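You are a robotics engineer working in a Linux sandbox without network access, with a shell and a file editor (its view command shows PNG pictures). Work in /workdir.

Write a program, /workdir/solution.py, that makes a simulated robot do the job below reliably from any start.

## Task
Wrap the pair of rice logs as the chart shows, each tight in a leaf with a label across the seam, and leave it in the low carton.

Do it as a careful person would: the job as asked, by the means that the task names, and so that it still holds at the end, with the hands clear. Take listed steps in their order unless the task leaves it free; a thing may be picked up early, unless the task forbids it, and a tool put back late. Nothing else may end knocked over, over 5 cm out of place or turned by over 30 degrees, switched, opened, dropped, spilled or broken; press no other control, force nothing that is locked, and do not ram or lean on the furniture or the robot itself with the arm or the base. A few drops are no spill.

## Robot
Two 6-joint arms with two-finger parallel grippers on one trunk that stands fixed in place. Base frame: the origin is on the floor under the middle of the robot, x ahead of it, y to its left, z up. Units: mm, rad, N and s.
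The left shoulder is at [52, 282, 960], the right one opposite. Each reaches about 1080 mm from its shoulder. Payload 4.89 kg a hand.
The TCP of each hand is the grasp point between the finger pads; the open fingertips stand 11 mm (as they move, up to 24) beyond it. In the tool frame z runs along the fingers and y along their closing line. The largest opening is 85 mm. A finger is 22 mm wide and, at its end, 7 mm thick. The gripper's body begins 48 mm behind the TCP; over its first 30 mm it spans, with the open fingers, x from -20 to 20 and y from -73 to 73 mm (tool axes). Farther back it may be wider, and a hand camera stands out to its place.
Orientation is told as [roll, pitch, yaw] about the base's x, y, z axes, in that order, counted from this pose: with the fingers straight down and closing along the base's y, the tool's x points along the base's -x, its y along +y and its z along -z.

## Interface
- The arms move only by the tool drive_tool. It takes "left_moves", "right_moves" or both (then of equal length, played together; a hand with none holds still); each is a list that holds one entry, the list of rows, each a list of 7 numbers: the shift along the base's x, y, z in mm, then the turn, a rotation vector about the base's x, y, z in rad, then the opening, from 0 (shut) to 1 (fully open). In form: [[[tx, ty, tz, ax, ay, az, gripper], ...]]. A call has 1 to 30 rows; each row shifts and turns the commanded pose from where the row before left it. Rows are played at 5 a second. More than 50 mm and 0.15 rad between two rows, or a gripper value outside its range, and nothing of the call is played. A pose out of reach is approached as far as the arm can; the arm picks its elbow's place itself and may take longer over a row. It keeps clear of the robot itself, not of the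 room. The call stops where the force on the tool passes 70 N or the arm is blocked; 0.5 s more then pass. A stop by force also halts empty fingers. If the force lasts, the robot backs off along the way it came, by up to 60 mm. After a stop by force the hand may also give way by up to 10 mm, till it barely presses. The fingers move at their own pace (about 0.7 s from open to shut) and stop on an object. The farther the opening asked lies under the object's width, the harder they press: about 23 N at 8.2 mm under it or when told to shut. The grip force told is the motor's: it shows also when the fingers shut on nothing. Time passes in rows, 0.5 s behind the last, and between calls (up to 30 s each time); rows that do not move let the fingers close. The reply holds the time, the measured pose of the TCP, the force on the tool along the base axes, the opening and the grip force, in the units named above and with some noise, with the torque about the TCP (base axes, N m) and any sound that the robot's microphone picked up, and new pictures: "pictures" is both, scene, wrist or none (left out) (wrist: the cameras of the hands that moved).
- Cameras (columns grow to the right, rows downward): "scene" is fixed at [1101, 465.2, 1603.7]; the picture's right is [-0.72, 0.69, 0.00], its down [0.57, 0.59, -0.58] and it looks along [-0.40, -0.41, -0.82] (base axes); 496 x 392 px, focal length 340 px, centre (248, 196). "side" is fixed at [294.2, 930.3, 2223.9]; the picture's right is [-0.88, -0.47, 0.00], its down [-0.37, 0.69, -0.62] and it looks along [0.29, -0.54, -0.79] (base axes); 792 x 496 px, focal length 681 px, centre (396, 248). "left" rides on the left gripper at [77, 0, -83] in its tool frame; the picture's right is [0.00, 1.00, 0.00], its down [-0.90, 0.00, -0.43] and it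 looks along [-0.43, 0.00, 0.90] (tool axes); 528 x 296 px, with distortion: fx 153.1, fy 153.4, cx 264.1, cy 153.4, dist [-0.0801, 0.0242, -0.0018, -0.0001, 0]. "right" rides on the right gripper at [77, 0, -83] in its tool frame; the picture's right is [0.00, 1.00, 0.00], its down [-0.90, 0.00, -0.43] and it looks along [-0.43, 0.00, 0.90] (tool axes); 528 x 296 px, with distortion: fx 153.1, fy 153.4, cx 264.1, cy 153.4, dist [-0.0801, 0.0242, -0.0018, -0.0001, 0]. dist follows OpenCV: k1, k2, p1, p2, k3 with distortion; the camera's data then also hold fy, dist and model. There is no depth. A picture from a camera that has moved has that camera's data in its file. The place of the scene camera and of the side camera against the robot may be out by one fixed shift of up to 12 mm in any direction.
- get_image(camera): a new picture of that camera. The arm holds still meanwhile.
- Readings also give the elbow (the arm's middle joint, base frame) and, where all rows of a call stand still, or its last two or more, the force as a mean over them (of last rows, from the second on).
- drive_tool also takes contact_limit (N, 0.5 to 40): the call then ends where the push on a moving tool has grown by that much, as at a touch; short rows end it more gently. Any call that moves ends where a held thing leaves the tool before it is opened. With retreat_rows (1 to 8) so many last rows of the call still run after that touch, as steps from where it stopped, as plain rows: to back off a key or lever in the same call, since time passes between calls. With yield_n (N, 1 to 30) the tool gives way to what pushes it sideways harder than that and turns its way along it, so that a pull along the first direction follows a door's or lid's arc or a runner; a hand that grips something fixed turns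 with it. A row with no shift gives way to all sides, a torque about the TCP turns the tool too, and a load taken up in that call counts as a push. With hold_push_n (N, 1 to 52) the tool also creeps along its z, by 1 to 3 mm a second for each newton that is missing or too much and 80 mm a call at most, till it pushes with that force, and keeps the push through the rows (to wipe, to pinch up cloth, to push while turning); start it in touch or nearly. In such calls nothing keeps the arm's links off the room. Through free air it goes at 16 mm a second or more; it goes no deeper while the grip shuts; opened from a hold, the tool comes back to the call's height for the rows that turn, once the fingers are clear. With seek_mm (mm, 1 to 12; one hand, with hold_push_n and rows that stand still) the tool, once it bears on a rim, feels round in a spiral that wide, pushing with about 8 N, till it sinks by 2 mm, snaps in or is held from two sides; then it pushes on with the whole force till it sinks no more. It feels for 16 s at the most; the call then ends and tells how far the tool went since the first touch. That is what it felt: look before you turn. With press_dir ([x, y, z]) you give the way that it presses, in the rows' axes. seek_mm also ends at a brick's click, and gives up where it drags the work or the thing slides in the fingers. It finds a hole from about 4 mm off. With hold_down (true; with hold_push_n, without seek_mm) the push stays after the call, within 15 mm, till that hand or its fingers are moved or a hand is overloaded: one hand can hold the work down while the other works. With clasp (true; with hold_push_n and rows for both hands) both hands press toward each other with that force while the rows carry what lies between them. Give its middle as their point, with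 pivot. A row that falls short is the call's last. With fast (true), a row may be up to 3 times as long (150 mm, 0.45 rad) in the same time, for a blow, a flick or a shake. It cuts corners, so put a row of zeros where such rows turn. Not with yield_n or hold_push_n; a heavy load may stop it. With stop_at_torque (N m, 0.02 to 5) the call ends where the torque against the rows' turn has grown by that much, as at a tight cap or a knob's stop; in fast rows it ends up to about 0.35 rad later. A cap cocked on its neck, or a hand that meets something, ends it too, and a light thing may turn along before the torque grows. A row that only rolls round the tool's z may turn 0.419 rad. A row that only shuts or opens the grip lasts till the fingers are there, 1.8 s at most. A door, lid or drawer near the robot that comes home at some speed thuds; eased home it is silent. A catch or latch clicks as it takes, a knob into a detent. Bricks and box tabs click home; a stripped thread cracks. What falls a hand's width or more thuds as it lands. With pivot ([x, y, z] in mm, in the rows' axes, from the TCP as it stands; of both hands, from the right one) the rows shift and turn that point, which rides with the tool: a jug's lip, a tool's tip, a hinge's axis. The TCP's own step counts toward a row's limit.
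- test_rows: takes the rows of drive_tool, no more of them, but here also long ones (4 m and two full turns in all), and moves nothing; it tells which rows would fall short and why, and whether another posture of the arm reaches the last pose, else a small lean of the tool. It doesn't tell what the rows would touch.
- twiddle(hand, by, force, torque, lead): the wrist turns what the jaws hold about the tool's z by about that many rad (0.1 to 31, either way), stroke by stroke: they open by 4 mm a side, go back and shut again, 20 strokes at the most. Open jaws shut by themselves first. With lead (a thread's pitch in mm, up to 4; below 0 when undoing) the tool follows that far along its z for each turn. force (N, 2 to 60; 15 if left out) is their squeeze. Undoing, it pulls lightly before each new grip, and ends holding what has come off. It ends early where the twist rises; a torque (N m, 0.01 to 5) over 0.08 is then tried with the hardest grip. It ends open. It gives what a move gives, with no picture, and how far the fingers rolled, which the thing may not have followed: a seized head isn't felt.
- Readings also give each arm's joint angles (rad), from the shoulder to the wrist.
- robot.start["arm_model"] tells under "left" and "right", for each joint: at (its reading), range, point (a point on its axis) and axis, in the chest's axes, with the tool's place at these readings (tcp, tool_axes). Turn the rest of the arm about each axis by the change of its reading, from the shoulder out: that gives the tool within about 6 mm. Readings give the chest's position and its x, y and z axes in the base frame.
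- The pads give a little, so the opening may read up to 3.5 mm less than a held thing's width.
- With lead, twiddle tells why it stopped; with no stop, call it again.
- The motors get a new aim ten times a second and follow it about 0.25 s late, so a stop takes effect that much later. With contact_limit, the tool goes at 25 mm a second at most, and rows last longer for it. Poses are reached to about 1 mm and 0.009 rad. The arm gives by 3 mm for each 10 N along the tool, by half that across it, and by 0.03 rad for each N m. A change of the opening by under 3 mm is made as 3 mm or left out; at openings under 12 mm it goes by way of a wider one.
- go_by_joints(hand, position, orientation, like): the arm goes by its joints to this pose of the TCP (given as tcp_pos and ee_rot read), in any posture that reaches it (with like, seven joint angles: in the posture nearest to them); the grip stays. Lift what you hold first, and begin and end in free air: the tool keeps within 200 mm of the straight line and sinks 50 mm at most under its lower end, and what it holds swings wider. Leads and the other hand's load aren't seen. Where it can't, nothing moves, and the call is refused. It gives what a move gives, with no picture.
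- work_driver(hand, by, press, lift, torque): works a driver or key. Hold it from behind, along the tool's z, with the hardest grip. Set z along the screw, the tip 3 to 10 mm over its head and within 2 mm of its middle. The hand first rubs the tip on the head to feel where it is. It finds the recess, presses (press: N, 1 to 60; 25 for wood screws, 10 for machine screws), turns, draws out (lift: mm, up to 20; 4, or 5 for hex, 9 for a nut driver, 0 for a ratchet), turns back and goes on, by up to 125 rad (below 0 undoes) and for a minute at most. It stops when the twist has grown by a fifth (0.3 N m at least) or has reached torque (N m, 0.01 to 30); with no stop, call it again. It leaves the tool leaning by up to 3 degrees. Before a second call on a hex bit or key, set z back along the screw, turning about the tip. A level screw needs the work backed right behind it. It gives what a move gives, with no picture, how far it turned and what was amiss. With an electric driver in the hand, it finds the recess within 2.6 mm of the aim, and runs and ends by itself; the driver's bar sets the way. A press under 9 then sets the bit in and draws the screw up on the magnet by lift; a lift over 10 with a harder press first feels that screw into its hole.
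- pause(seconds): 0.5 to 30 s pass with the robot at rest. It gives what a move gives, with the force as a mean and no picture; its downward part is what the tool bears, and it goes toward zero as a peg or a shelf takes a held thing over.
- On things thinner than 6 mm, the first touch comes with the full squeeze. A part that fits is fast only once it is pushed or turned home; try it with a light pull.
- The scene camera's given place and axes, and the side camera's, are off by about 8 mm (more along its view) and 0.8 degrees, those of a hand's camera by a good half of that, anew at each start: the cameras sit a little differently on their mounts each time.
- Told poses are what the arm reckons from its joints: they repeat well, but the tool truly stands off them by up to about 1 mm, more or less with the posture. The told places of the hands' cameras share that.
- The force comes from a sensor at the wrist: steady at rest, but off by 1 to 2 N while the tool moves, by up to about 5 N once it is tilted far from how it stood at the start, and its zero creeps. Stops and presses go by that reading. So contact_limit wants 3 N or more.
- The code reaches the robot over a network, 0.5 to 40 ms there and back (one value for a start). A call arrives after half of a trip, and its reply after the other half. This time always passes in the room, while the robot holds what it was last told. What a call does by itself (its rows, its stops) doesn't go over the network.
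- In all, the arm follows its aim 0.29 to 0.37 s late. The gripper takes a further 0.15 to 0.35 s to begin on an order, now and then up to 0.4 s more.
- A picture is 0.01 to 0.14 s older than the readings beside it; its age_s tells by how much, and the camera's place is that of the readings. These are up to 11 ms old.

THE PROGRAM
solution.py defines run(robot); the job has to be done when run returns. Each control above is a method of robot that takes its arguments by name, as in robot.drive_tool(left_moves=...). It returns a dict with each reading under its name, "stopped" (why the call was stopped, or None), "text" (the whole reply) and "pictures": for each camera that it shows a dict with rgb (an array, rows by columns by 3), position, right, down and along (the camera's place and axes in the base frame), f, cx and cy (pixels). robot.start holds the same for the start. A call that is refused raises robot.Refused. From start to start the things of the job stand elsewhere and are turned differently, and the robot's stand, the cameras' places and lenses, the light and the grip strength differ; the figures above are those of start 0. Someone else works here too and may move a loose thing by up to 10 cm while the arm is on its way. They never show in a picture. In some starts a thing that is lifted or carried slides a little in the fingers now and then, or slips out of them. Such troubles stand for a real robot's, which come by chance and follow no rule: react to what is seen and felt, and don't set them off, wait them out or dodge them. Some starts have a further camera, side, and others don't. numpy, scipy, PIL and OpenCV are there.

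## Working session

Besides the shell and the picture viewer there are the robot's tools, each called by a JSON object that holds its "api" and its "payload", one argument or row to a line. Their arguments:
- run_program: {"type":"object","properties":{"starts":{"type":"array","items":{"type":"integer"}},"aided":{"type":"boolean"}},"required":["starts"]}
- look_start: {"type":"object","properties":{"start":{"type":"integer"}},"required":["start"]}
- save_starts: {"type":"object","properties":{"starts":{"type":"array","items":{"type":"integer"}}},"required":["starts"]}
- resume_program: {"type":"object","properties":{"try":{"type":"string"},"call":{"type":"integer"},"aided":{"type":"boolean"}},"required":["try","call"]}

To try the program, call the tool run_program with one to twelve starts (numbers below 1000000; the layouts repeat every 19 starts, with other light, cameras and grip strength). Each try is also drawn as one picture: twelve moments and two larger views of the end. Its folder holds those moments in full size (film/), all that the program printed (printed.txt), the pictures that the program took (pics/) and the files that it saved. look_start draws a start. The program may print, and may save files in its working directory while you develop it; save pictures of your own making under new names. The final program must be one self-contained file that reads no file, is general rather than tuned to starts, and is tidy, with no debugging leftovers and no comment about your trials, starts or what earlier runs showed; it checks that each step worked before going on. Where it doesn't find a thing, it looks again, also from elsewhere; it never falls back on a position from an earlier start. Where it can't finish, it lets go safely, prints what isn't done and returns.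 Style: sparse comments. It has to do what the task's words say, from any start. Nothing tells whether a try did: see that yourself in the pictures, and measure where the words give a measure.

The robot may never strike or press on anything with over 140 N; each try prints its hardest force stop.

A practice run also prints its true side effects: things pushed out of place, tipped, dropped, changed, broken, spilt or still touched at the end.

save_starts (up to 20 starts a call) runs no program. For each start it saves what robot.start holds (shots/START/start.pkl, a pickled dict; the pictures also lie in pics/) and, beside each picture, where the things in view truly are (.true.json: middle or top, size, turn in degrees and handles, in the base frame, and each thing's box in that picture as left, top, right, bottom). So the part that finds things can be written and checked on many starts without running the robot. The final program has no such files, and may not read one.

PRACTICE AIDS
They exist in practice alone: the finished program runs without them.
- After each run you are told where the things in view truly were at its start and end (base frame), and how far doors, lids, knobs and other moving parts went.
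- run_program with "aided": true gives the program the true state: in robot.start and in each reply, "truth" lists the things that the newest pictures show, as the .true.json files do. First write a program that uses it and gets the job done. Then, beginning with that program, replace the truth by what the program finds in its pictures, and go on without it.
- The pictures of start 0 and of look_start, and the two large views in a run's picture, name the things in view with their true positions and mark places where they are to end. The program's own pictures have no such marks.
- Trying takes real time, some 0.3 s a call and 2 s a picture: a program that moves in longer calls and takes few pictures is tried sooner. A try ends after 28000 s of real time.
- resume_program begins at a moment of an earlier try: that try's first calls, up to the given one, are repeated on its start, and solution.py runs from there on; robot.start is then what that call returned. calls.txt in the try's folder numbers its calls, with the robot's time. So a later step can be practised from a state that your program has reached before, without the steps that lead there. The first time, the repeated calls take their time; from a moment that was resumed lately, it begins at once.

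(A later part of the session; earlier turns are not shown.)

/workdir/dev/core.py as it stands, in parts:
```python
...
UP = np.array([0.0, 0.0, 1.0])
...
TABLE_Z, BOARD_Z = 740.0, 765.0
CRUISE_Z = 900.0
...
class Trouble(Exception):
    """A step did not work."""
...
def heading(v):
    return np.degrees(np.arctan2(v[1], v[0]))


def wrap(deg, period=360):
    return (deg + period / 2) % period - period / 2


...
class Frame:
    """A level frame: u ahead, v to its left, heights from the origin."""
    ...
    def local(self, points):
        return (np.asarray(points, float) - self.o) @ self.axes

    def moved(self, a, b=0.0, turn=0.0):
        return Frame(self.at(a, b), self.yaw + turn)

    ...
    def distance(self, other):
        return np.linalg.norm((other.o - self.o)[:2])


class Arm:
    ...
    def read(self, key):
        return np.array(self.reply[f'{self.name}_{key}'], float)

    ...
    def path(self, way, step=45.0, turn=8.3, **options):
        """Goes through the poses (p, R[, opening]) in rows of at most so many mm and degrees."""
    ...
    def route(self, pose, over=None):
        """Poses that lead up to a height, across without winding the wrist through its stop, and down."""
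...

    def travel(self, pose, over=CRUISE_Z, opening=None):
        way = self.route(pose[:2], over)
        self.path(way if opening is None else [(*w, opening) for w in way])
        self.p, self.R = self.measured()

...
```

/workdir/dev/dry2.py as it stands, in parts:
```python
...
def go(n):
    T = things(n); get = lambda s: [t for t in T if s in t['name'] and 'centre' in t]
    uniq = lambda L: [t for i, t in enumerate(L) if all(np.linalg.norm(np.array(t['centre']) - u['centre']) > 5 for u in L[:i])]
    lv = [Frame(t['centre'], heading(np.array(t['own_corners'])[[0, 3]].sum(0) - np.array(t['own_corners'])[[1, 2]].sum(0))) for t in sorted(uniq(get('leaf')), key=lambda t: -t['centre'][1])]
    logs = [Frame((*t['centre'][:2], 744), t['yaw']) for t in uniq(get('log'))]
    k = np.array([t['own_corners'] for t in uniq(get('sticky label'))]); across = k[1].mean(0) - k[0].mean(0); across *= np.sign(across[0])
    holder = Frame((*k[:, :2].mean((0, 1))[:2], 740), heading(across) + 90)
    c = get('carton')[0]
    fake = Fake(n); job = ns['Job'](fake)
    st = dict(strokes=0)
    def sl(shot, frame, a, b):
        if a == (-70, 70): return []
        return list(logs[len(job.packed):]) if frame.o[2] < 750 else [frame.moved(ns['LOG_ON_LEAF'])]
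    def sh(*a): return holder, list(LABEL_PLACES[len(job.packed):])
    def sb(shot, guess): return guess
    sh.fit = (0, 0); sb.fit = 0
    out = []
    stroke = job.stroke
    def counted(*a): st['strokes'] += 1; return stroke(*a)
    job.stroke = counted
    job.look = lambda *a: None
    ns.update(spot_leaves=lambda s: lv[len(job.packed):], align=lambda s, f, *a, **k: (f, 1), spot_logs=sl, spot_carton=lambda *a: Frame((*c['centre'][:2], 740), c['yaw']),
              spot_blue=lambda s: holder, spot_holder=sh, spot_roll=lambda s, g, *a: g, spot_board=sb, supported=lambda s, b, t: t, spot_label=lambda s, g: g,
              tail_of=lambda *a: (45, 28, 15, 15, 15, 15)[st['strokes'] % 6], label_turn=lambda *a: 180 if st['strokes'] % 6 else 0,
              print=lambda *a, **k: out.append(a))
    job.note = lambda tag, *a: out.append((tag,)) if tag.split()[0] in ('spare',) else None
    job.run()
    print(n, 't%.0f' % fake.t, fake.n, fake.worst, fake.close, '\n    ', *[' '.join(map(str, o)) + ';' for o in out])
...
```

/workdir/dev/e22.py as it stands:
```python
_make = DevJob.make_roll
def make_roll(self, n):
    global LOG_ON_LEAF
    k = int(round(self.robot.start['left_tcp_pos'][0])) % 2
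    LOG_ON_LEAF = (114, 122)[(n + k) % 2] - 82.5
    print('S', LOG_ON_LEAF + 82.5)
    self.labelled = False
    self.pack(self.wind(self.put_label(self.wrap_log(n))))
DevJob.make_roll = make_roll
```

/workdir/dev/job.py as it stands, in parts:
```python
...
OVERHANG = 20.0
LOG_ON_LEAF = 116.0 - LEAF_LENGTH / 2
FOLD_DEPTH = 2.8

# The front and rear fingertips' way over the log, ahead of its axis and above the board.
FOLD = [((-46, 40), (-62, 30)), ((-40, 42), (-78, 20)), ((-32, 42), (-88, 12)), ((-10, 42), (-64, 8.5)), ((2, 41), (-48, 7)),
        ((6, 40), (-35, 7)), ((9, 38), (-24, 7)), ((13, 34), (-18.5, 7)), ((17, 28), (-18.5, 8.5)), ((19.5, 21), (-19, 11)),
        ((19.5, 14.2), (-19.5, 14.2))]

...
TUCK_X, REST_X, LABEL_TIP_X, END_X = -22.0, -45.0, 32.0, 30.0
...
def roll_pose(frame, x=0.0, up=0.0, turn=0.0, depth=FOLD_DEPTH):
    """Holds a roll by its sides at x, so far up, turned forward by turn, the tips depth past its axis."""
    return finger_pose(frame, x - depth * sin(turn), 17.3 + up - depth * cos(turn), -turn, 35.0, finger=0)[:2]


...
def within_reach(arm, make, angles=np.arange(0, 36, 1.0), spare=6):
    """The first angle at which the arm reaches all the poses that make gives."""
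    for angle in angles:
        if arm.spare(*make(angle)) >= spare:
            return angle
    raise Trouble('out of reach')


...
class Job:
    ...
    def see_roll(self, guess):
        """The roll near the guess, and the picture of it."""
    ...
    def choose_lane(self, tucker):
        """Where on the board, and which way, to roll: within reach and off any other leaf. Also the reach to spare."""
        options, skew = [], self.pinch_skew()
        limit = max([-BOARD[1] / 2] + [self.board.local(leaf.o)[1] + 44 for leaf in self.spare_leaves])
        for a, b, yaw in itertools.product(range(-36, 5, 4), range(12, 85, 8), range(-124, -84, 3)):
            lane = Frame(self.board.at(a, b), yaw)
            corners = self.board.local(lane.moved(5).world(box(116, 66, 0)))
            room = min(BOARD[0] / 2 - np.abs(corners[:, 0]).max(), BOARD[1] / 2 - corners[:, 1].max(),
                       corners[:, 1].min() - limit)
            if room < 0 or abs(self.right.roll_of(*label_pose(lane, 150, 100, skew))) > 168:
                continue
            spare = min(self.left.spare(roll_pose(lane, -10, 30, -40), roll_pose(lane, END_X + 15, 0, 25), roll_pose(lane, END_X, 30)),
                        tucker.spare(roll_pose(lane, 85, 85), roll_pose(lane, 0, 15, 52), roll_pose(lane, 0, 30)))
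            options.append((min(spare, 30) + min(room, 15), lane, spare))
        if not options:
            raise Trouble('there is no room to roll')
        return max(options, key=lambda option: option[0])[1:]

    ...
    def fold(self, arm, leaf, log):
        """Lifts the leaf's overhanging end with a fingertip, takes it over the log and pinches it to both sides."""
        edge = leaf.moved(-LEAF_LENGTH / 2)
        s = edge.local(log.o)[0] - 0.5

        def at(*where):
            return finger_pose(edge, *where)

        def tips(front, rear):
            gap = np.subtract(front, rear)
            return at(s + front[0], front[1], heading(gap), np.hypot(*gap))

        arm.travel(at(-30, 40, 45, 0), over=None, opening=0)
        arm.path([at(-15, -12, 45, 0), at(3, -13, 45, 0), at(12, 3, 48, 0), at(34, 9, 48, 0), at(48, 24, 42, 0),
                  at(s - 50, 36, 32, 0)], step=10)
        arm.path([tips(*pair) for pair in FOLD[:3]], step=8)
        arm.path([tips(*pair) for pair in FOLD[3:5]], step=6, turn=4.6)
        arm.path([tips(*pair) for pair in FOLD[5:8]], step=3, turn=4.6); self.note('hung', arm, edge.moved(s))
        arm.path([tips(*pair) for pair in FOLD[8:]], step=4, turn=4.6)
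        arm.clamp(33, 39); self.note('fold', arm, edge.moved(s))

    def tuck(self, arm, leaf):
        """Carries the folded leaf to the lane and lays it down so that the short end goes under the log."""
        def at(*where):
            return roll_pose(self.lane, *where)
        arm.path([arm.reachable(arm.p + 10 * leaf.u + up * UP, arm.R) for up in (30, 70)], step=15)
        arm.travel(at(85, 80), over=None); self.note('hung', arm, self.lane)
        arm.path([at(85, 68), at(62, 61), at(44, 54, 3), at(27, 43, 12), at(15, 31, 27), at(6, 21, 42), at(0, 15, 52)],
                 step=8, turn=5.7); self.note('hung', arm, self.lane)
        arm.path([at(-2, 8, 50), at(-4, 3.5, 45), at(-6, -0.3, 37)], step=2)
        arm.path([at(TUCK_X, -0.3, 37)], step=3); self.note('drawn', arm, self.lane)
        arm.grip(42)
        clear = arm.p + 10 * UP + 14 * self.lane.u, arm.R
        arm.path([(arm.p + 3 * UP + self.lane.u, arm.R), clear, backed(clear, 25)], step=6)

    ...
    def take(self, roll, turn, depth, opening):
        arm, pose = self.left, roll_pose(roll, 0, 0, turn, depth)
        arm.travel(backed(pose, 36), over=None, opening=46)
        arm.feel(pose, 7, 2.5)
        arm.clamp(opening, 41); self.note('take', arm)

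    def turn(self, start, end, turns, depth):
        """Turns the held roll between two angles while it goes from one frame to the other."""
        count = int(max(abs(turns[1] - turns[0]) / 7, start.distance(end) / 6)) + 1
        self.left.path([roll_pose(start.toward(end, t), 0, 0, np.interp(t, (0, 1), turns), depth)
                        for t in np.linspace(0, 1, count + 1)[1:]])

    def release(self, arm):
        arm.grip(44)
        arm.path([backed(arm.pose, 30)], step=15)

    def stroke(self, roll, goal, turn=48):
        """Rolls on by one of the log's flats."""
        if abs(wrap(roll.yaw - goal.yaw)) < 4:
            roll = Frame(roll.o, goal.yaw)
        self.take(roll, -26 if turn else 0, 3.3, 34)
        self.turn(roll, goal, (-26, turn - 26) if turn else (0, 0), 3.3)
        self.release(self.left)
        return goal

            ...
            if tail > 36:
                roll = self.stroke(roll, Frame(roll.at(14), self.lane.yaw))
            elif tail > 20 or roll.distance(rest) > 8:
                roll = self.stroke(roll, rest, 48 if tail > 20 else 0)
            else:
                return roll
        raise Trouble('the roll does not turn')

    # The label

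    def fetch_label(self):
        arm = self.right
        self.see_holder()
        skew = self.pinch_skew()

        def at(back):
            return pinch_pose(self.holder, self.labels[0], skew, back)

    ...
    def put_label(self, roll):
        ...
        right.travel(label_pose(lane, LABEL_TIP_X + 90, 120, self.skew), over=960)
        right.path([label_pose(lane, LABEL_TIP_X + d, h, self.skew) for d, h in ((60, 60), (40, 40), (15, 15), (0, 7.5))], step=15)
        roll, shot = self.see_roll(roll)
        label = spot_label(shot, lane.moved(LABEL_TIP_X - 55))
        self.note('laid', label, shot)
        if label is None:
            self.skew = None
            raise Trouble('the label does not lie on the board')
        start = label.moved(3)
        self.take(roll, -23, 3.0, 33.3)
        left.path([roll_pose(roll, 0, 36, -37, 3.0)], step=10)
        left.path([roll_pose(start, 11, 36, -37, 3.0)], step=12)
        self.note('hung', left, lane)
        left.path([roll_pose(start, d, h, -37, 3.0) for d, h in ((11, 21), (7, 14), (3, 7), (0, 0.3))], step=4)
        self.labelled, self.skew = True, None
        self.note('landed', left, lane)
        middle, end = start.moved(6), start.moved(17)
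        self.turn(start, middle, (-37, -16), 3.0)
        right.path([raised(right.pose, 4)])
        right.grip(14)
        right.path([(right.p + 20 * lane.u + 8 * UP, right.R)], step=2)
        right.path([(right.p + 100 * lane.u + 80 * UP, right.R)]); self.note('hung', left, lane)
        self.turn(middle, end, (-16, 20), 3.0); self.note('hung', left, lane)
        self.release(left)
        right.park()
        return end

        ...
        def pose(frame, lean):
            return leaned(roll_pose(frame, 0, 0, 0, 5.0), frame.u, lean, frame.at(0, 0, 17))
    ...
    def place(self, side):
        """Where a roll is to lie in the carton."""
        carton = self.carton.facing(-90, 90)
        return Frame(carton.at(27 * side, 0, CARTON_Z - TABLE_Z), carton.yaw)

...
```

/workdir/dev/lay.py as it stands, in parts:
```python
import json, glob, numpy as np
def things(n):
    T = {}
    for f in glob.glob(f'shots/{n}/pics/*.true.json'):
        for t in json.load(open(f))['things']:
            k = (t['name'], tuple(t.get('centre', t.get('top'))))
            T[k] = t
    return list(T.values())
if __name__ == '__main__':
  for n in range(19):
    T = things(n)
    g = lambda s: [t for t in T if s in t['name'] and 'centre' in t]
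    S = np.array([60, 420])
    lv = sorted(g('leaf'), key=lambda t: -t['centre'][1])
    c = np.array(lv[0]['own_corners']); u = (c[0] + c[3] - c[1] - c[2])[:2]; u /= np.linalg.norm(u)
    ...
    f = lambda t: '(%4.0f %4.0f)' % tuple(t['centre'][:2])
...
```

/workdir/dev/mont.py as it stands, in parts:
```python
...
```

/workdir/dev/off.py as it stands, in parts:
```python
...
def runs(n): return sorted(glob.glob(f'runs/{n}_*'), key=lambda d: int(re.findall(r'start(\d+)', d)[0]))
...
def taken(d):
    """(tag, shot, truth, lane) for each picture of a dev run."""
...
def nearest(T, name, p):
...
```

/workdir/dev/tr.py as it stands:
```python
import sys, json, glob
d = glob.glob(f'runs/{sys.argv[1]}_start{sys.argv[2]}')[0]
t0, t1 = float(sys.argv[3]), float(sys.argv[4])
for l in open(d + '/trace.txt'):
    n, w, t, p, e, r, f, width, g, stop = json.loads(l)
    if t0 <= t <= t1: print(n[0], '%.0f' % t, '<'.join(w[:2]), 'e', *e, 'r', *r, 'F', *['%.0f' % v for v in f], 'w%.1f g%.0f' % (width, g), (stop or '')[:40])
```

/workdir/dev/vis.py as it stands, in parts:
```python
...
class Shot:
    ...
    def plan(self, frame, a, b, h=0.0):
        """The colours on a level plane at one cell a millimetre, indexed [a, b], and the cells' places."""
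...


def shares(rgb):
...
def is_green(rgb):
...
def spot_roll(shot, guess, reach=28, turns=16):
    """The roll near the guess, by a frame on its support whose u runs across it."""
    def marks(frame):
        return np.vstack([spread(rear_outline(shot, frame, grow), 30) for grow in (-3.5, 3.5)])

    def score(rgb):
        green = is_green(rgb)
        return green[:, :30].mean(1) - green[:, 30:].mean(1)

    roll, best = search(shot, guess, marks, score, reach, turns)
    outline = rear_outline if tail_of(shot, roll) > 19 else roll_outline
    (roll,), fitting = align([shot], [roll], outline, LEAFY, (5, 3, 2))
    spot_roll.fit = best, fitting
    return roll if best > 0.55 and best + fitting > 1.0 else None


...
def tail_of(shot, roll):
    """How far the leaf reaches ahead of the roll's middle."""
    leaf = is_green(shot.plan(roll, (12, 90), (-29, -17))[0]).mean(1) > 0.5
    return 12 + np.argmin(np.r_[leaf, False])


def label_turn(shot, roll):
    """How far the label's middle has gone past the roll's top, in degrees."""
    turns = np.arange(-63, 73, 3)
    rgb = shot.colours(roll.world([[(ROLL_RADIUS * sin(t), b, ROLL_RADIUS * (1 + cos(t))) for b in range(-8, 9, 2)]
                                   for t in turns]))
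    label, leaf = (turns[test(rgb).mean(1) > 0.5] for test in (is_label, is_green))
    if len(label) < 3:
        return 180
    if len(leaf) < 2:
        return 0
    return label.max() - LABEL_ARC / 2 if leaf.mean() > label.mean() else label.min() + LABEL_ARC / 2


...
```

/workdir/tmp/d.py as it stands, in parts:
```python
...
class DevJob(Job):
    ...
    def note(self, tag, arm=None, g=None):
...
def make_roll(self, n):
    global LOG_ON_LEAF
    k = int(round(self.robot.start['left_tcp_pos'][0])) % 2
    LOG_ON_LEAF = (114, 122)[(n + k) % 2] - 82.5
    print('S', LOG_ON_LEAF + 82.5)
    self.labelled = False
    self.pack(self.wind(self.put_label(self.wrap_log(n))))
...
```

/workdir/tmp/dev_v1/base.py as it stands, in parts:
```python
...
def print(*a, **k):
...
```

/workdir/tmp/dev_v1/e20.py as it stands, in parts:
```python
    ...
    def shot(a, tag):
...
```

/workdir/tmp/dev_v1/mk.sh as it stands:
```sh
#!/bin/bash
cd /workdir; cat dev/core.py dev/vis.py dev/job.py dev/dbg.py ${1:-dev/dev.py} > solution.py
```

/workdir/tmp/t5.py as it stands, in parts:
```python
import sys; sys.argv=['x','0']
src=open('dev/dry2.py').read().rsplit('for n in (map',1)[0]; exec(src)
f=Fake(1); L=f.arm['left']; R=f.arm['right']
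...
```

```bash
cd /workdir; ls runs/026_start224/pics | tail -8; python3 dev/tr.py 026 224 155 200 | cut -c1-130; python3 dev/mont.py tmp/m.png 1.6 3 $(for f in $(ls runs/026_start224/pics/*left.png | tail -6); do echo $f:130,40,400,296; done)
```

```text
126_left.json
126_left.png
133_left.json
133_left.png
142_left.json
142_left.png
144_left.json
144_left.png
l 155 put_label<make_roll e -0.0 1.1 0.5 r -0.0 0.3 -0.3 F -0 1 -1 w36.8 g16 
l 158 put_label<make_roll e -0.2 1.0 0.7 r -0.2 0.3 -0.3 F -1 -2 2 w36.8 g16 
l 160 turn<put_label e -0.3 1.2 1.6 r -0.3 0.2 -0.3 F 0 -2 2 w36.8 g16 
r 160 put_label<make_roll e -0.8 1.1 -0.1 r 0.3 0.0 -0.2 F -0 4 -0 w1.3 g41 
r 162 grip<put_label e -0.5 0.1 0.3 r 0.3 0.0 -0.2 F -1 2 0 w14.1 g0 
r 164 put_label<make_roll e 0.0 0.2 -0.4 r 0.4 0.0 -0.3 F -1 1 1 w14.1 g0 
r 166 put_label<make_roll e 0.2 0.1 0.2 r 0.4 -0.1 -0.4 F -1 2 1 w14.1 g0 
l 168 turn<put_label e 0.2 0.4 1.8 r -0.4 0.3 -0.2 F -0 -2 3 w36.3 g14 
l 169 grip<release e -0.5 1.5 0.6 r -0.3 0.3 -0.2 F 1 -1 1 w44.3 g0 
l 170 release<put_label e -0.2 1.1 0.5 r -0.3 0.3 -0.2 F 1 -1 1 w44.3 g0 
r 180 travel<park e 1.7 1.6 1.0 r -0.2 0.2 -0.0 F 0 0 0 w84.8 g0 
l 181 travel<find e -0.0 1.1 0.8 r -0.2 0.3 -0.3 F -0 -1 0 w85.3 g0 
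l 183 travel<take e 0.1 0.5 0.3 r -0.0 -0.1 -0.1 F -1 -0 -0 w46.4 g0 
l 185 feel<take e 0.0 0.3 -0.5 r 0.1 -0.1 -0.1 F -0 0 0 w46.4 g0 
l 186 grip<clamp e 0.1 0.1 -0.3 r -0.0 -0.1 -0.1 F -0 -0 1 w35.7 g5 
l 188 turn<stroke e -0.3 0.1 -0.6 r 0.1 -0.3 0.2 F 0 -0 -0 w36.3 g8 
l 190 grip<release e -0.4 0.2 -0.6 r 0.1 -0.3 0.2 F -0 -0 0 w44.3 g0 
l 191 release<stroke e 0.2 -0.3 -1.1 r 0.1 -0.3 0.2 F -0 -1 -0 w44.3 g0 
l 193 travel<find e 0.2 -0.3 -0.5 r 0.2 0.0 0.2 F 0 -0 -0 w85.3 g0 
l 195 travel<find e -0.1 0.0 -0.0 r -0.0 0.2 -0.0 F -0 -0 -0 w85.3 g0 
```

View /workdir/tmp/m.png

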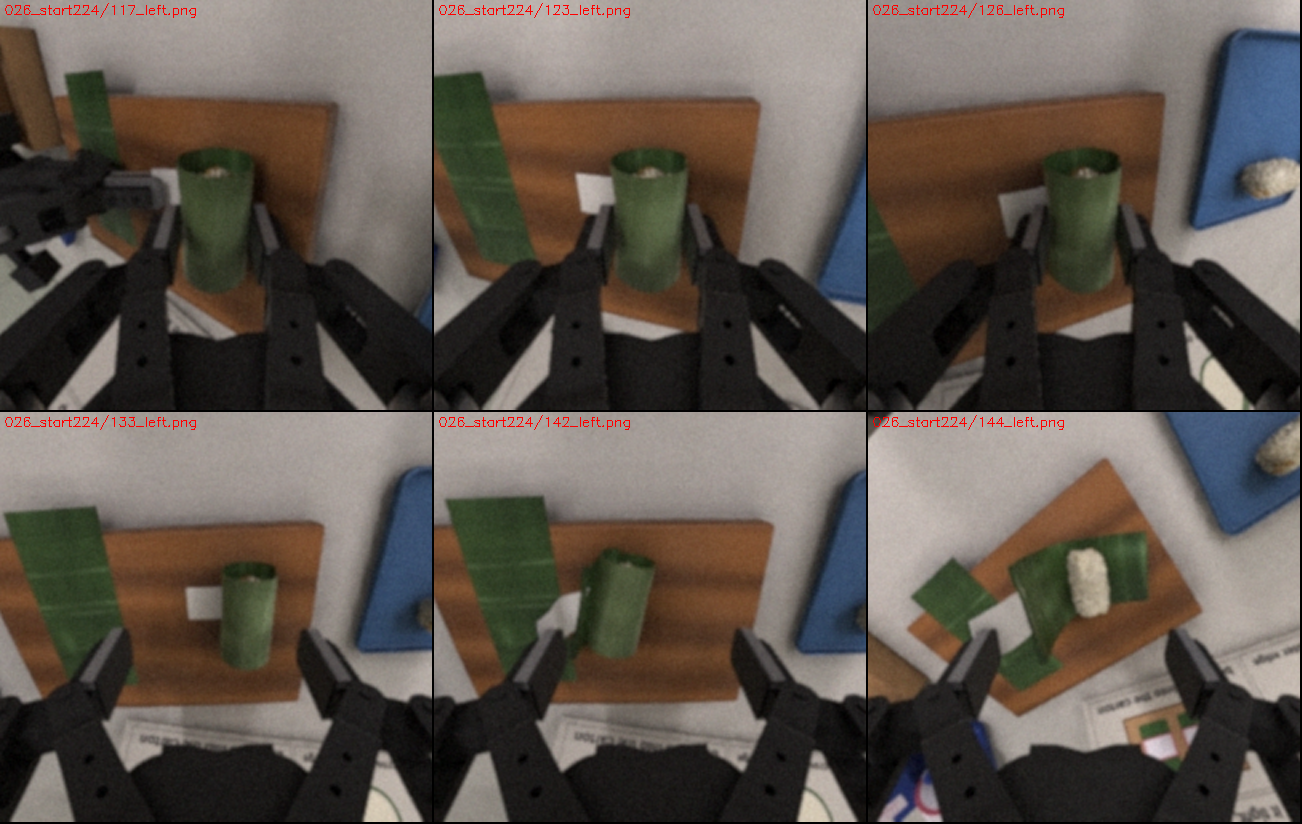

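```bash
cd /workdir; cat > tmp/t3.py <<'EOF'
exec(open('dev/off.py').read())
def tail2(shot, roll):
    rgb = shot.plan(roll, (12, 90), (-29, -17))[0]
    r, g, b = shares(rgb)
    return 12 + np.argmax(np.r_[0, np.cumsum(np.sign(np.nan_to_num(g - r, nan=-1) - 0.0).mean(1))])
for n in sys.argv[1:]:
  for d in runs(n):
    for tag, s, T, lane in taken(d):
        if tag == 'roll' and lane and s.arm.name == 'left':
            lg = nearest(T, 'log', lane.o); lf = nearest(T, 'leaf', lane.o)
            if not lg or not lf: continue
            c = np.array(lf['own_corners']); L = lane.local(lg['centre'])
            r = spot_roll(s, Frame((*lg['centre'][:2], BOARD_Z), lane.yaw))
            if r is None: continue
            o = lane.local(c[[0, 3]]); i = lane.local(c[[1, 2]]).mean(0)
            if o[:, 2].mean() < 2.5 and o[:, 0].mean() - L[0] > 0: print(d[5:], 'err %.1f' % (lane.local(r.o)[0] - L[0]), 'true %.0f' % (o[:, 0].mean() - L[0]), 'old', tail_of(s, r), 'new', tail2(s, r), 'tip %.0f h%.0f' % (i[0] - L[0], i[2]))
EOF
python3 tmp/t3.py 022 026 | sort -k5 -n | awk 'NR%1==0' | cut -c1-80
```

```text
026_start216 err 0.4 true 2 old 17 new 18 tip -18 h24
026_start228 err -4.1 true 2 old 20 new 22 tip -23 h21
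026_start228 err -4.2 true 2 old 22 new 23 tip -23 h21
026_start216 err 0.2 true 3 old 18 new 19 tip -15 h29
022_start224 err -0.5 true 9 old 16 new 18 tip -14 h28
022_start224 err -0.6 true 9 old 16 new 18 tip -14 h28
026_start224 err -1.2 true 11 old 16 new 17 tip -15 h30
022_start211 err -0.7 true 13 old 16 new 18 tip -18 h22
022_start211 err -0.9 true 13 old 17 new 18 tip -18 h22
026_start228 err -1.6 true 15 old 19 new 20 tip -18 h5
026_start216 err 1.4 true 16 old 16 new 17 tip -17 h8
022_start228 err 0.6 true 17 old 16 new 18 tip -18 h20
022_start228 err 0.7 true 17 old 16 new 18 tip -18 h20
026_start216 err 0.4 true 17 old 18 new 19 tip -16 h5
026_start216 err 0.8 true 17 old 19 new 19 tip -16 h5
026_start216 err 1.4 true 20 old 17 new 20 tip -20 h14
026_start216 err 1.9 true 20 old 17 new 19 tip -20 h14
026_start224 err 0.4 true 20 old 15 new 18 tip -18 h18
026_start224 err 0.8 true 20 old 14 new 18 tip -18 h18
022_start211 err 1.0 true 29 old 28 new 28 tip -15 h6
022_start224 err -0.9 true 29 old 27 new 28 tip -17 h10
026_start216 err -2.9 true 29 old 26 new 33 tip -5 h1
026_start228 err -3.8 true 29 old 25 new 34 tip -2 h1
022_start228 err 0.0 true 33 old 17 new 34 tip -13 h4
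022_start228 err 0.0 true 34 old 33 new 33 tip -13 h4
026_start216 err 0.3 true 34 old 35 new 36 tip -11 h2
026_start224 err -0.4 true 38 old 36 new 37 tip -11 h2
022_start211 err -4.6 true 46 old 50 new 51 tip 0 h1
022_start211 err -4.2 true 47 old 51 new 51 tip 1 h1
022_start211 err -5.5 true 47 old 51 new 52 tip 1 h0
022_start228 err -3.5 true 47 old 12 new 51 tip 3 h1
022_start224 err -2.1 true 48 old 48 new 49 tip -2 h1
022_start228 err 0.2 true 51 old 51 new 51 tip 3 h1
022_start228 err 1.9 true 61 old 59 new 59 tip 35 h58
022_start228 err -12.6 true 135 old 74 new 79 tip 135 h0
022_start228 err -23.3 true 135 old 34 new 46 tip 135 h0
022_start228 err -25.0 true 135 old 33 new 49 tip 135 h0
022_start228 err -27.4 true 135 old 35 new 52 tip 135 h0
022_start228 err 30.1 true 135 old 59 new 90 tip 135 h0
022_start228 err 30.4 true 135 old 52 new 56 tip 135 h0
```

```bash
cd /workdir; python3 - <<'EOF'
p='dev/vis.py'; s=open(p).read()
old=s[s.index("    leaf = is_green(shot.plan(roll, (12, 90)"):s.index("def label_turn(")]
new='''    rgb = shot.plan(roll, (12, 90), (-29, -17))[0]
    return 12 + np.argmax(np.r_[0, np.cumsum(np.mean(rgb[..., 1] > rgb[..., 0], 1) - 0.5)])


'''
s=s.replace(old,new).replace("tail_of(shot, roll) > 19 else","tail_of(shot, roll) > 21 else")
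open(p,'w').write(s)
p='dev/core.py'; s=open(p).read()
s=s.replace("""    def travel(self, pose, over=CRUISE_Z, opening=None):
        way = self.route(pose[:2], over)
        self.path(way if opening is None else [(*w, opening) for w in way])
""","""    def travel(self, pose, over=CRUISE_Z, opening=None, **pace):
        way = self.route(pose[:2], over)
        self.path(way if opening is None else [(*w, opening) for w in way], **pace)
""")
open(p,'w').write(s)
p='dev/job.py'; s=open(p).read()
s=s.replace("LOG_ON_LEAF = 116.0","LOG_ON_LEAF = 111.0")
s=s.replace("""        arm.travel(at(85, 80), over=None); self.note('hung', arm, self.lane)
        arm.path([at(85, 68), at(62, 61), at(44, 54, 3), at(27, 43, 12), at(15, 31, 27), at(6, 21, 42), at(0, 15, 52)],
                 step=8, turn=5.7); self.note('hung', arm, self.lane)
""","""        arm.travel(at(85, 85), over=None, turn=4); self.note('hung', arm, self.lane)
        arm.path([at(85, 70), at(62, 63), at(44, 56, 3), at(27, 46, 14), at(15, 37, 32), at(6, 27, 48), at(1, 19, 56),
                  at(-1, 13, 54)], step=8, turn=5.7); self.note('hung', arm, self.lane)
""")
s=s.replace("roll_pose(lane, 0, 15, 52)","roll_pose(lane, 0, 19, 56)")
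old=s[s.index("    def stroke(self, roll, goal, turn=48):"):s.index("    # The label\n")]
new='''    def stroke(self, roll, goal, turns=STROKE):
        """Rolls on by one of the log's flats."""
        if abs(wrap(roll.yaw - goal.yaw)) < 4:
            roll = Frame(roll.o, goal.yaw)
        self.take(roll, turns[0], 3.0, 34)
        self.turn(roll, goal, turns, 3.0)
        self.release(self.left)
        return goal

    def tighten(self, roll):
        """Rolls on until only the leaf's last centimetre is left, and draws the roll back from the label's place."""
        rest, tail = self.lane.moved(REST_X), 0
        for _ in range(6):
            roll, shot = self.see_roll(roll)
            # A short tail is hidden under the roll, so it is reckoned from the last one seen.
            seen = tail_of(shot, roll)
            tail = seen if seen > max(24, tail + 7) else min(seen, tail)
            if tail > 19:
                tail -= FLAT
                roll = self.stroke(roll, Frame(roll.at(FLAT), self.lane.yaw) if tail > 19 else rest)
            elif roll.distance(rest) > 8:
                roll = self.stroke(roll, rest, (0, 0))
            else:
                return roll
        raise Trouble('the roll does not turn')

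'''
s=s.replace(old,new)
s=s.replace("FOLD_DEPTH = 2.8\n","FOLD_DEPTH = 2.8\nFLAT, STROKE = 14.7, (-31, 16)\n")
s=s.replace("self.take(roll, -23, 3.0, 33.3)","self.take(roll, -30, 3.0, 33.3)")
s=s.replace("self.turn(middle, end, (-16, 20), 3.0)","self.turn(middle, end, (-16, 17), 3.0)")
s=s.replace("start = label.moved(3)","start = label.moved(5)")
s=s.replace("""        self.turn(start, middle, (-37, -16), 3.0)
""","""        self.turn(start, middle, (-37, -16), 3.0)
""")
s=s.replace("""        right.path([(right.p + 100 * lane.u + 80 * UP, right.R)]); self.note('hung', left, lane)""","""        right.path([(right.p + 100 * lane.u + 80 * UP, right.R)])""")
s=s.replace("""        self.note('hung', left, lane)
        left.path([roll_pose(start, d, h""","""        left.path([roll_pose(start, d, h""")
# the fold's end within reach
s=s.replace("""        arm.path([tips(*pair) for pair in FOLD[8:]], step=4, turn=4.6)
""","""        tilt = within_reach(arm, lambda tilt: [roll_pose(edge, s, 0, -tilt)], spare=1)
        arm.path([tips(*pair) for pair in FOLD[8:] if heading(np.subtract(*pair)) > tilt]
                 + [(*roll_pose(edge, s, -0.6, -tilt), 39)], step=4, turn=4.6)
""")
s=s.replace(""" ((19.5, 21), (-19, 11)),
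        ((19.5, 14.2), (-19.5, 14.2))]""",""" ((19.5, 21), (-19, 11))]""")
open(p,'w').write(s)
p='dev/e22.py'; s=open(p).read()
s=s.replace("(114, 122)","(109, 112)")
open(p,'w').write(s)
p='dev/dry2.py'; s=open(p).read()
s=s.replace("(45, 28, 15, 15, 15, 15)","(41, 26, 17, 17, 17, 17)")
open(p,'w').write(s)
EOF
python3 dev/dry2.py 1 2 2>&1 | paste - - | cut -c1-200; cat dev/dev.py dev/e22.py > tmp/d.py; dev/mk.sh tmp/d.py;  python3 -c "import ast;ast.parse(open('solution.py').read())"
```

```text
1 t410 239 (0, 'right', ['tuck', 'roll_up', 'wrap_log']) (139, 'right', ['grip', 'put_label', 'make_roll']) 	     spare [(-13, 'left'), (-5, 'right')]; spare [(-64, 'left'), (1, 'right')];
2 t403 236 (0, 'right', ['travel', 'put_label', 'make_roll']) (139, 'right', ['grip', 'put_label', 'make_roll']) 	     spare [(10, 'left'), (-5, 'right')]; spare [(-19, 'left'), (10, 'right')];
```

{"api": "run_program", "payload": {
  "starts": [210,211,224,228],
  "aided": true
}}

```text
start 210: the program ran to its end; ended at 378 s after 215 calls; force stops 0; side effects: wr leaf is still touched; picture: runs/027_start210/film.png
truly, at the start (base frame, mm): low carton top [727.0, -326.0, 744.0], turned -90.0 degrees; long banana leaf middle [846.0, -6.0, 765.0], its own corners [[932.0, 20.0, 765.0], [768.0, 38.0, 765.0], [760.0, -31.0, 765.0], [924.0, -49.0, 765.0]], 100% lying open; long banana leaf middle [833.0, -125.0, 765.0], its own corners [[919.0, -99.0, 765.0], [755.0, -81.0, 765.0], [747.0, -151.0, 765.0], [911.0, -169.0, 765.0]], 100% lying open; sticky rice log middle [768.0, 198.0, 760.0], turned -8.0 degrees; sticky rice log middle [837.0, 188.0, 760.0], turned -8.0 degrees; sticky label middle [908.0, -400.0, 834.0], its own corners [[887.0, -411.0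, 858.0], [913.0, -423.0, 858.0], [929.0, -390.0, 809.0], [903.0, -378.0, 809.0]], 70% lying open; sticky label middle [957.0, -423.0, 834.0], its own corners [[936.0, -434.0, 858.0], [962.0, -446.0, 858.0], [977.0, -412.0, 809.0], [952.0, -401.0, 809.0]], 69% lying open; low carton middle [727.0, -326.0, 760.0], turned -90.0 degrees; small blue tray middle [803.0, 193.0, 745.0], turned -98.0 degrees
truly, at the end (base frame, mm): low carton top [727.0, -326.0, 744.0], turned -90.0 degrees; long banana leaf middle [727.0, -357.0, 761.0], its own corners [[765.0, -363.0, 780.0], [761.0, -358.0, 745.0], [691.0, -360.0, 745.0], [695.0, -360.0, 781.0]], 26% lying open; long banana leaf middle [851.0, 17.0, 777.0], its own corners [[873.0, -21.0, 765.0], [889.0, 19.0, 773.0], [826.0, 49.0, 772.0], [810.0, 8.0, 766.0]], 31% lying open; sticky rice log middle [726.0, -352.0, 762.0], turned -90.0 degrees; sticky rice log middle [854.0, 19.0, 782.0], turned -127.0 degrees; sticky label middle [727.0, -350.0, 772.0], its own corners [[741.0, -333.0, 756.0], [713.0, -334.0, 756.0], [713.0, -372.0, 766.0], [741.0, -371.0, 765.0]], 69% lying open; sticky label middle [957.0, -423.0, 834.0], its own corners [[936.0, -434.0, 858.0], [962.0, -446.0, 858.0], [977.0, -412.0, 809.0], [952.0, -401.0, 809.0]], 69% lying open; wrapping board middle [867.0, -68.0, 752.0], turned -96.0 degrees; small blue tray middle [803.0, 193.0, 745.0], turned -98.0 degrees; low carton middle [727.0, -326.0, 760.0], turned -90.0 degrees; wrapping chart middle [1187.0, -58.0, 873.0], turned -94.0 degrees; label holder middle [962.0, -350.0, 791.0], turned -25.0 degrees

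start 211: the program ran to its end; ended at 55 s after 36 calls; force stops 0; side effects: none; picture: runs/027_start211/film.png
truly, at the start (base frame, mm): low carton top [735.0, -309.0, 744.0], turned -106.0 degrees; long banana leaf middle [815.0, 48.0, 765.0], its own corners [[898.0, 83.0, 765.0], [733.0, 82.0, 765.0], [733.0, 13.0, 765.0], [898.0, 13.0, 765.0]], 100% lying open; long banana leaf middle [816.0, -72.0, 765.0], its own corners [[898.0, -37.0, 765.0], [733.0, -37.0, 765.0], [733.0, -107.0, 765.0], [898.0, -107.0, 765.0]], 100% lying open; sticky rice log middle [812.0, 266.0, 760.0], turned -18.0 degrees; sticky rice log middle [878.0, 244.0, 760.0], turned -18.0 degrees; sticky label middle [990.0, -290.0, 834.0], its own corners [[974.0, -307.0, 858.0], [1002.0, -309.0, 858.0], [1005.0, -272.0, 809.0], [977.0, -270.0, 809.0]], 71% lying open; sticky label middle [1044.0, -293.0, 834.0], its own corners [[1028.0, -311.0, 858.0], [1056.0, -313.0, 858.0], [1059.0, -276.0, 809.0], [1031.0, -274.0, 809.0]], 71% lying open; small blue tray middle [845.0, 255.0, 745.0], turned -108.0 degrees; low carton middle [735.0, -309.0, 760.0], turned -106.0 degrees; wrapping board middle [843.0, -12.0, 752.0], turned -90.0 degrees
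truly, at the end (base frame, mm): low carton top [735.0, -309.0, 744.0], turned -106.0 degrees; long banana leaf middle [815.0, 48.0, 765.0], its own corners [[898.0, 83.0, 765.0], [733.0, 82.0, 765.0], [733.0, 13.0, 765.0], [898.0, 13.0, 765.0]], 100% lying open; long banana leaf middle [816.0, -72.0, 765.0], its own corners [[898.0, -37.0, 765.0], [733.0, -37.0, 765.0], [733.0, -107.0, 765.0], [898.0, -107.0, 765.0]], 100% lying open; sticky rice log middle [842.0, 269.0, 760.0], turned -20.0 degrees; sticky rice log middle [878.0, 244.0, 760.0], turned -18.0 degrees; sticky label middle [990.0, -290.0, 834.0], its own corners [[974.0, -307.0, 858.0], [1002.0, -309.0, 858.0], [1005.0, -272.0, 809.0], [977.0, -270.0, 809.0]], 71% lying open; sticky label middle [1044.0, -293.0, 834.0], its own corners [[1028.0, -311.0, 858.0], [1056.0, -313.0, 858.0], [1059.0, -276.0, 809.0], [1031.0, -274.0, 809.0]], 71% lying open; small blue tray middle [845.0, 255.0, 745.0], turned -108.0 degrees; wrapping chart middle [1076.0, 225.0, 873.0], turned -92.0 degrees; wrapping board middle [843.0, -12.0, 752.0], turned -90.0 degrees; low carton middle [735.0, -309.0, 760.0], turned -106.0 degrees

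start 224: the program ran to its end; ended at 203 s after 116 calls; force stops 0; side effects: wr label is still touched; picture: runs/027_start224/film.png
truly, at the start (base frame, mm): low carton top [761.0, -61.0, 744.0], turned -87.0 degrees; long banana leaf middle [809.0, 287.0, 765.0], its own corners [[889.0, 327.0, 765.0], [724.0, 318.0, 765.0], [728.0, 248.0, 765.0], [893.0, 257.0, 765.0]], 100% lying open; long banana leaf middle [815.0, 167.0, 765.0], its own corners [[895.0, 207.0, 765.0], [731.0, 198.0, 765.0], [734.0, 128.0, 765.0], [899.0, 137.0, 765.0]], 100% lying open; sticky rice log middle [750.0, 493.0, 760.0], turned 2.0 degrees; sticky rice log middle [820.0, 495.0, 760.0], turned 2.0 degrees; sticky label middle [886.0, -100.0, 834.0], its own corners [[863.0, -108.0, 858.0], [886.0, -124.0, 858.0], [908.0, -93.0, 809.0], [885.0, -77.0, 809.0]], 73% lying open; sticky label middle [930.0, -131.0, 834.0], its own corners [[908.0, -138.0, 858.0], [931.0, -154.0, 858.0], [952.0, -124.0, 809.0], [929.0, -108.0, 809.0]], 73% lying open; small blue tray middle [785.0, 494.0, 745.0], turned -88.0 degrees; wrapping board middle [839.0, 229.0, 752.0], turned -87.0 degrees; low carton middle [761.0, -61.0, 760.0], turned -87.0 degrees; wrapping chart middle [1110.0, 363.0, 873.0], turned -101.0 degrees
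truly, at the end (base frame, mm): low carton top [761.0, -61.0, 744.0], turned -87.0 degrees; long banana leaf middle [766.0, 257.0, 793.0], its own corners [[815.0, 256.0, 854.0], [755.0, 326.0, 774.0], [699.0, 285.0, 770.0], [747.0, 242.0, 856.0]], 58% lying open; long banana leaf middle [815.0, 167.0, 765.0], its own corners [[895.0, 207.0, 765.0], [731.0, 198.0, 765.0], [734.0, 128.0, 765.0], [899.0, 137.0, 765.0]], 100% lying open; sticky rice log middle [759.0, 269.0, 782.0], turned 125.0 degrees; sticky rice log middle [820.0, 495.0, 760.0], turned 2.0 degrees; sticky label middle [774.0, 246.0, 855.0], its own corners [[785.0, 246.0, 885.0], [760.0, 257.0, 884.0], [763.0, 232.0, 827.0], [790.0, 240.0, 826.0]], 38% lying open; sticky label middle [930.0, -131.0, 834.0], its own corners [[908.0, -138.0, 858.0], [931.0, -154.0, 858.0], [952.0, -124.0, 809.0], [929.0, -108.0, 809.0]], 73% lying open; wrapping board middle [839.0, 229.0, 752.0], turned -87.0 degrees; small blue tray middle [785.0, 494.0, 745.0], turned -88.0 degrees; wrapping chart middle [1110.0, 363.0, 873.0], turned -101.0 degrees; low carton middle [761.0, -61.0, 760.0], turned -87.0 degrees; label holder middle [947.0, -59.0, 791.0], turned -35.0 degrees

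start 228: the program ran to its end; ended at 419 s after 236 calls; force stops 0; side effects: wr leaf is still touched; wr label is still touched; picture: runs/027_start228/film.png
truly, at the start (base frame, mm): low carton top [732.0, -216.0, 744.0], turned -65.0 degrees; long banana leaf middle [794.0, 118.0, 765.0], its own corners [[879.0, 146.0, 765.0], [714.0, 159.0, 765.0], [709.0, 89.0, 765.0], [874.0, 77.0, 765.0]], 100% lying open; long banana leaf middle [785.0, -2.0, 765.0], its own corners [[870.0, 27.0, 765.0], [705.0, 39.0, 765.0], [700.0, -30.0, 765.0], [865.0, -43.0, 765.0]], 100% lying open; sticky rice log middle [785.0, 368.0, 760.0], turned 2.0 degrees; sticky rice log middle [855.0, 371.0, 760.0], turned 2.0 degrees; sticky label middle [892.0, -253.0, 834.0], its own corners [[871.0, -263.0, 858.0], [896.0, -276.0, 858.0], [913.0, -243.0, 809.0], [888.0, -230.0, 809.0]], 73% lying open; sticky label middle [941.0, -277.0, 834.0], its own corners [[920.0, -288.0, 858.0], [945.0, -300.0, 858.0], [961.0, -267.0, 809.0], [936.0, -254.0, 809.0]], 70% lying open; small blue tray middle [820.0, 370.0, 745.0], turned -88.0 degrees; low carton middle [732.0, -216.0, 760.0], turned -65.0 degrees; wrapping board middle [817.0, 56.0, 752.0], turned -94.0 degrees
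truly, at the end (base frame, mm): low carton top [732.0, -216.0, 744.0], turned -65.0 degrees; long banana leaf middle [743.0, -244.0, 764.0], its own corners [[773.0, -221.0, 783.0], [779.0, -243.0, 754.0], [717.0, -275.0, 754.0], [709.0, -250.0, 781.0]], 28% lying open; long banana leaf middle [782.0, 86.0, 787.0], its own corners [[823.0, 98.0, 787.0], [810.0, 63.0, 789.0], [742.0, 77.0, 791.0], [754.0, 112.0, 785.0]], 27% lying open; sticky rice log middle [741.0, -241.0, 761.0], turned -56.0 degrees; sticky rice log middle [781.0, 86.0, 782.0], turned 80.0 degrees; sticky label middle [739.0, -236.0, 771.0], its own corners [[747.0, -218.0, 751.0], [722.0, -230.0, 750.0], [736.0, -263.0, 771.0], [761.0, -251.0, 771.0]], 69% lying open; sticky label middle [782.0, 91.0, 773.0], its own corners [[792.0, 64.0, 766.0], [765.0, 68.0, 766.0], [770.0, 104.0, 794.0], [797.0, 98.0, 795.0]], 72% lying open; wrapping board middle [817.0, 56.0, 752.0], turned -94.0 degrees; small blue tray middle [820.0, 370.0, 745.0], turned -88.0 degrees; low carton middle [732.0, -216.0, 760.0], turned -65.0 degrees; wrapping chart middle [1075.0, 243.0, 873.0], turned -90.0 degrees; label holder middle [947.0, -204.0, 791.0], turned -27.0 degrees
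```

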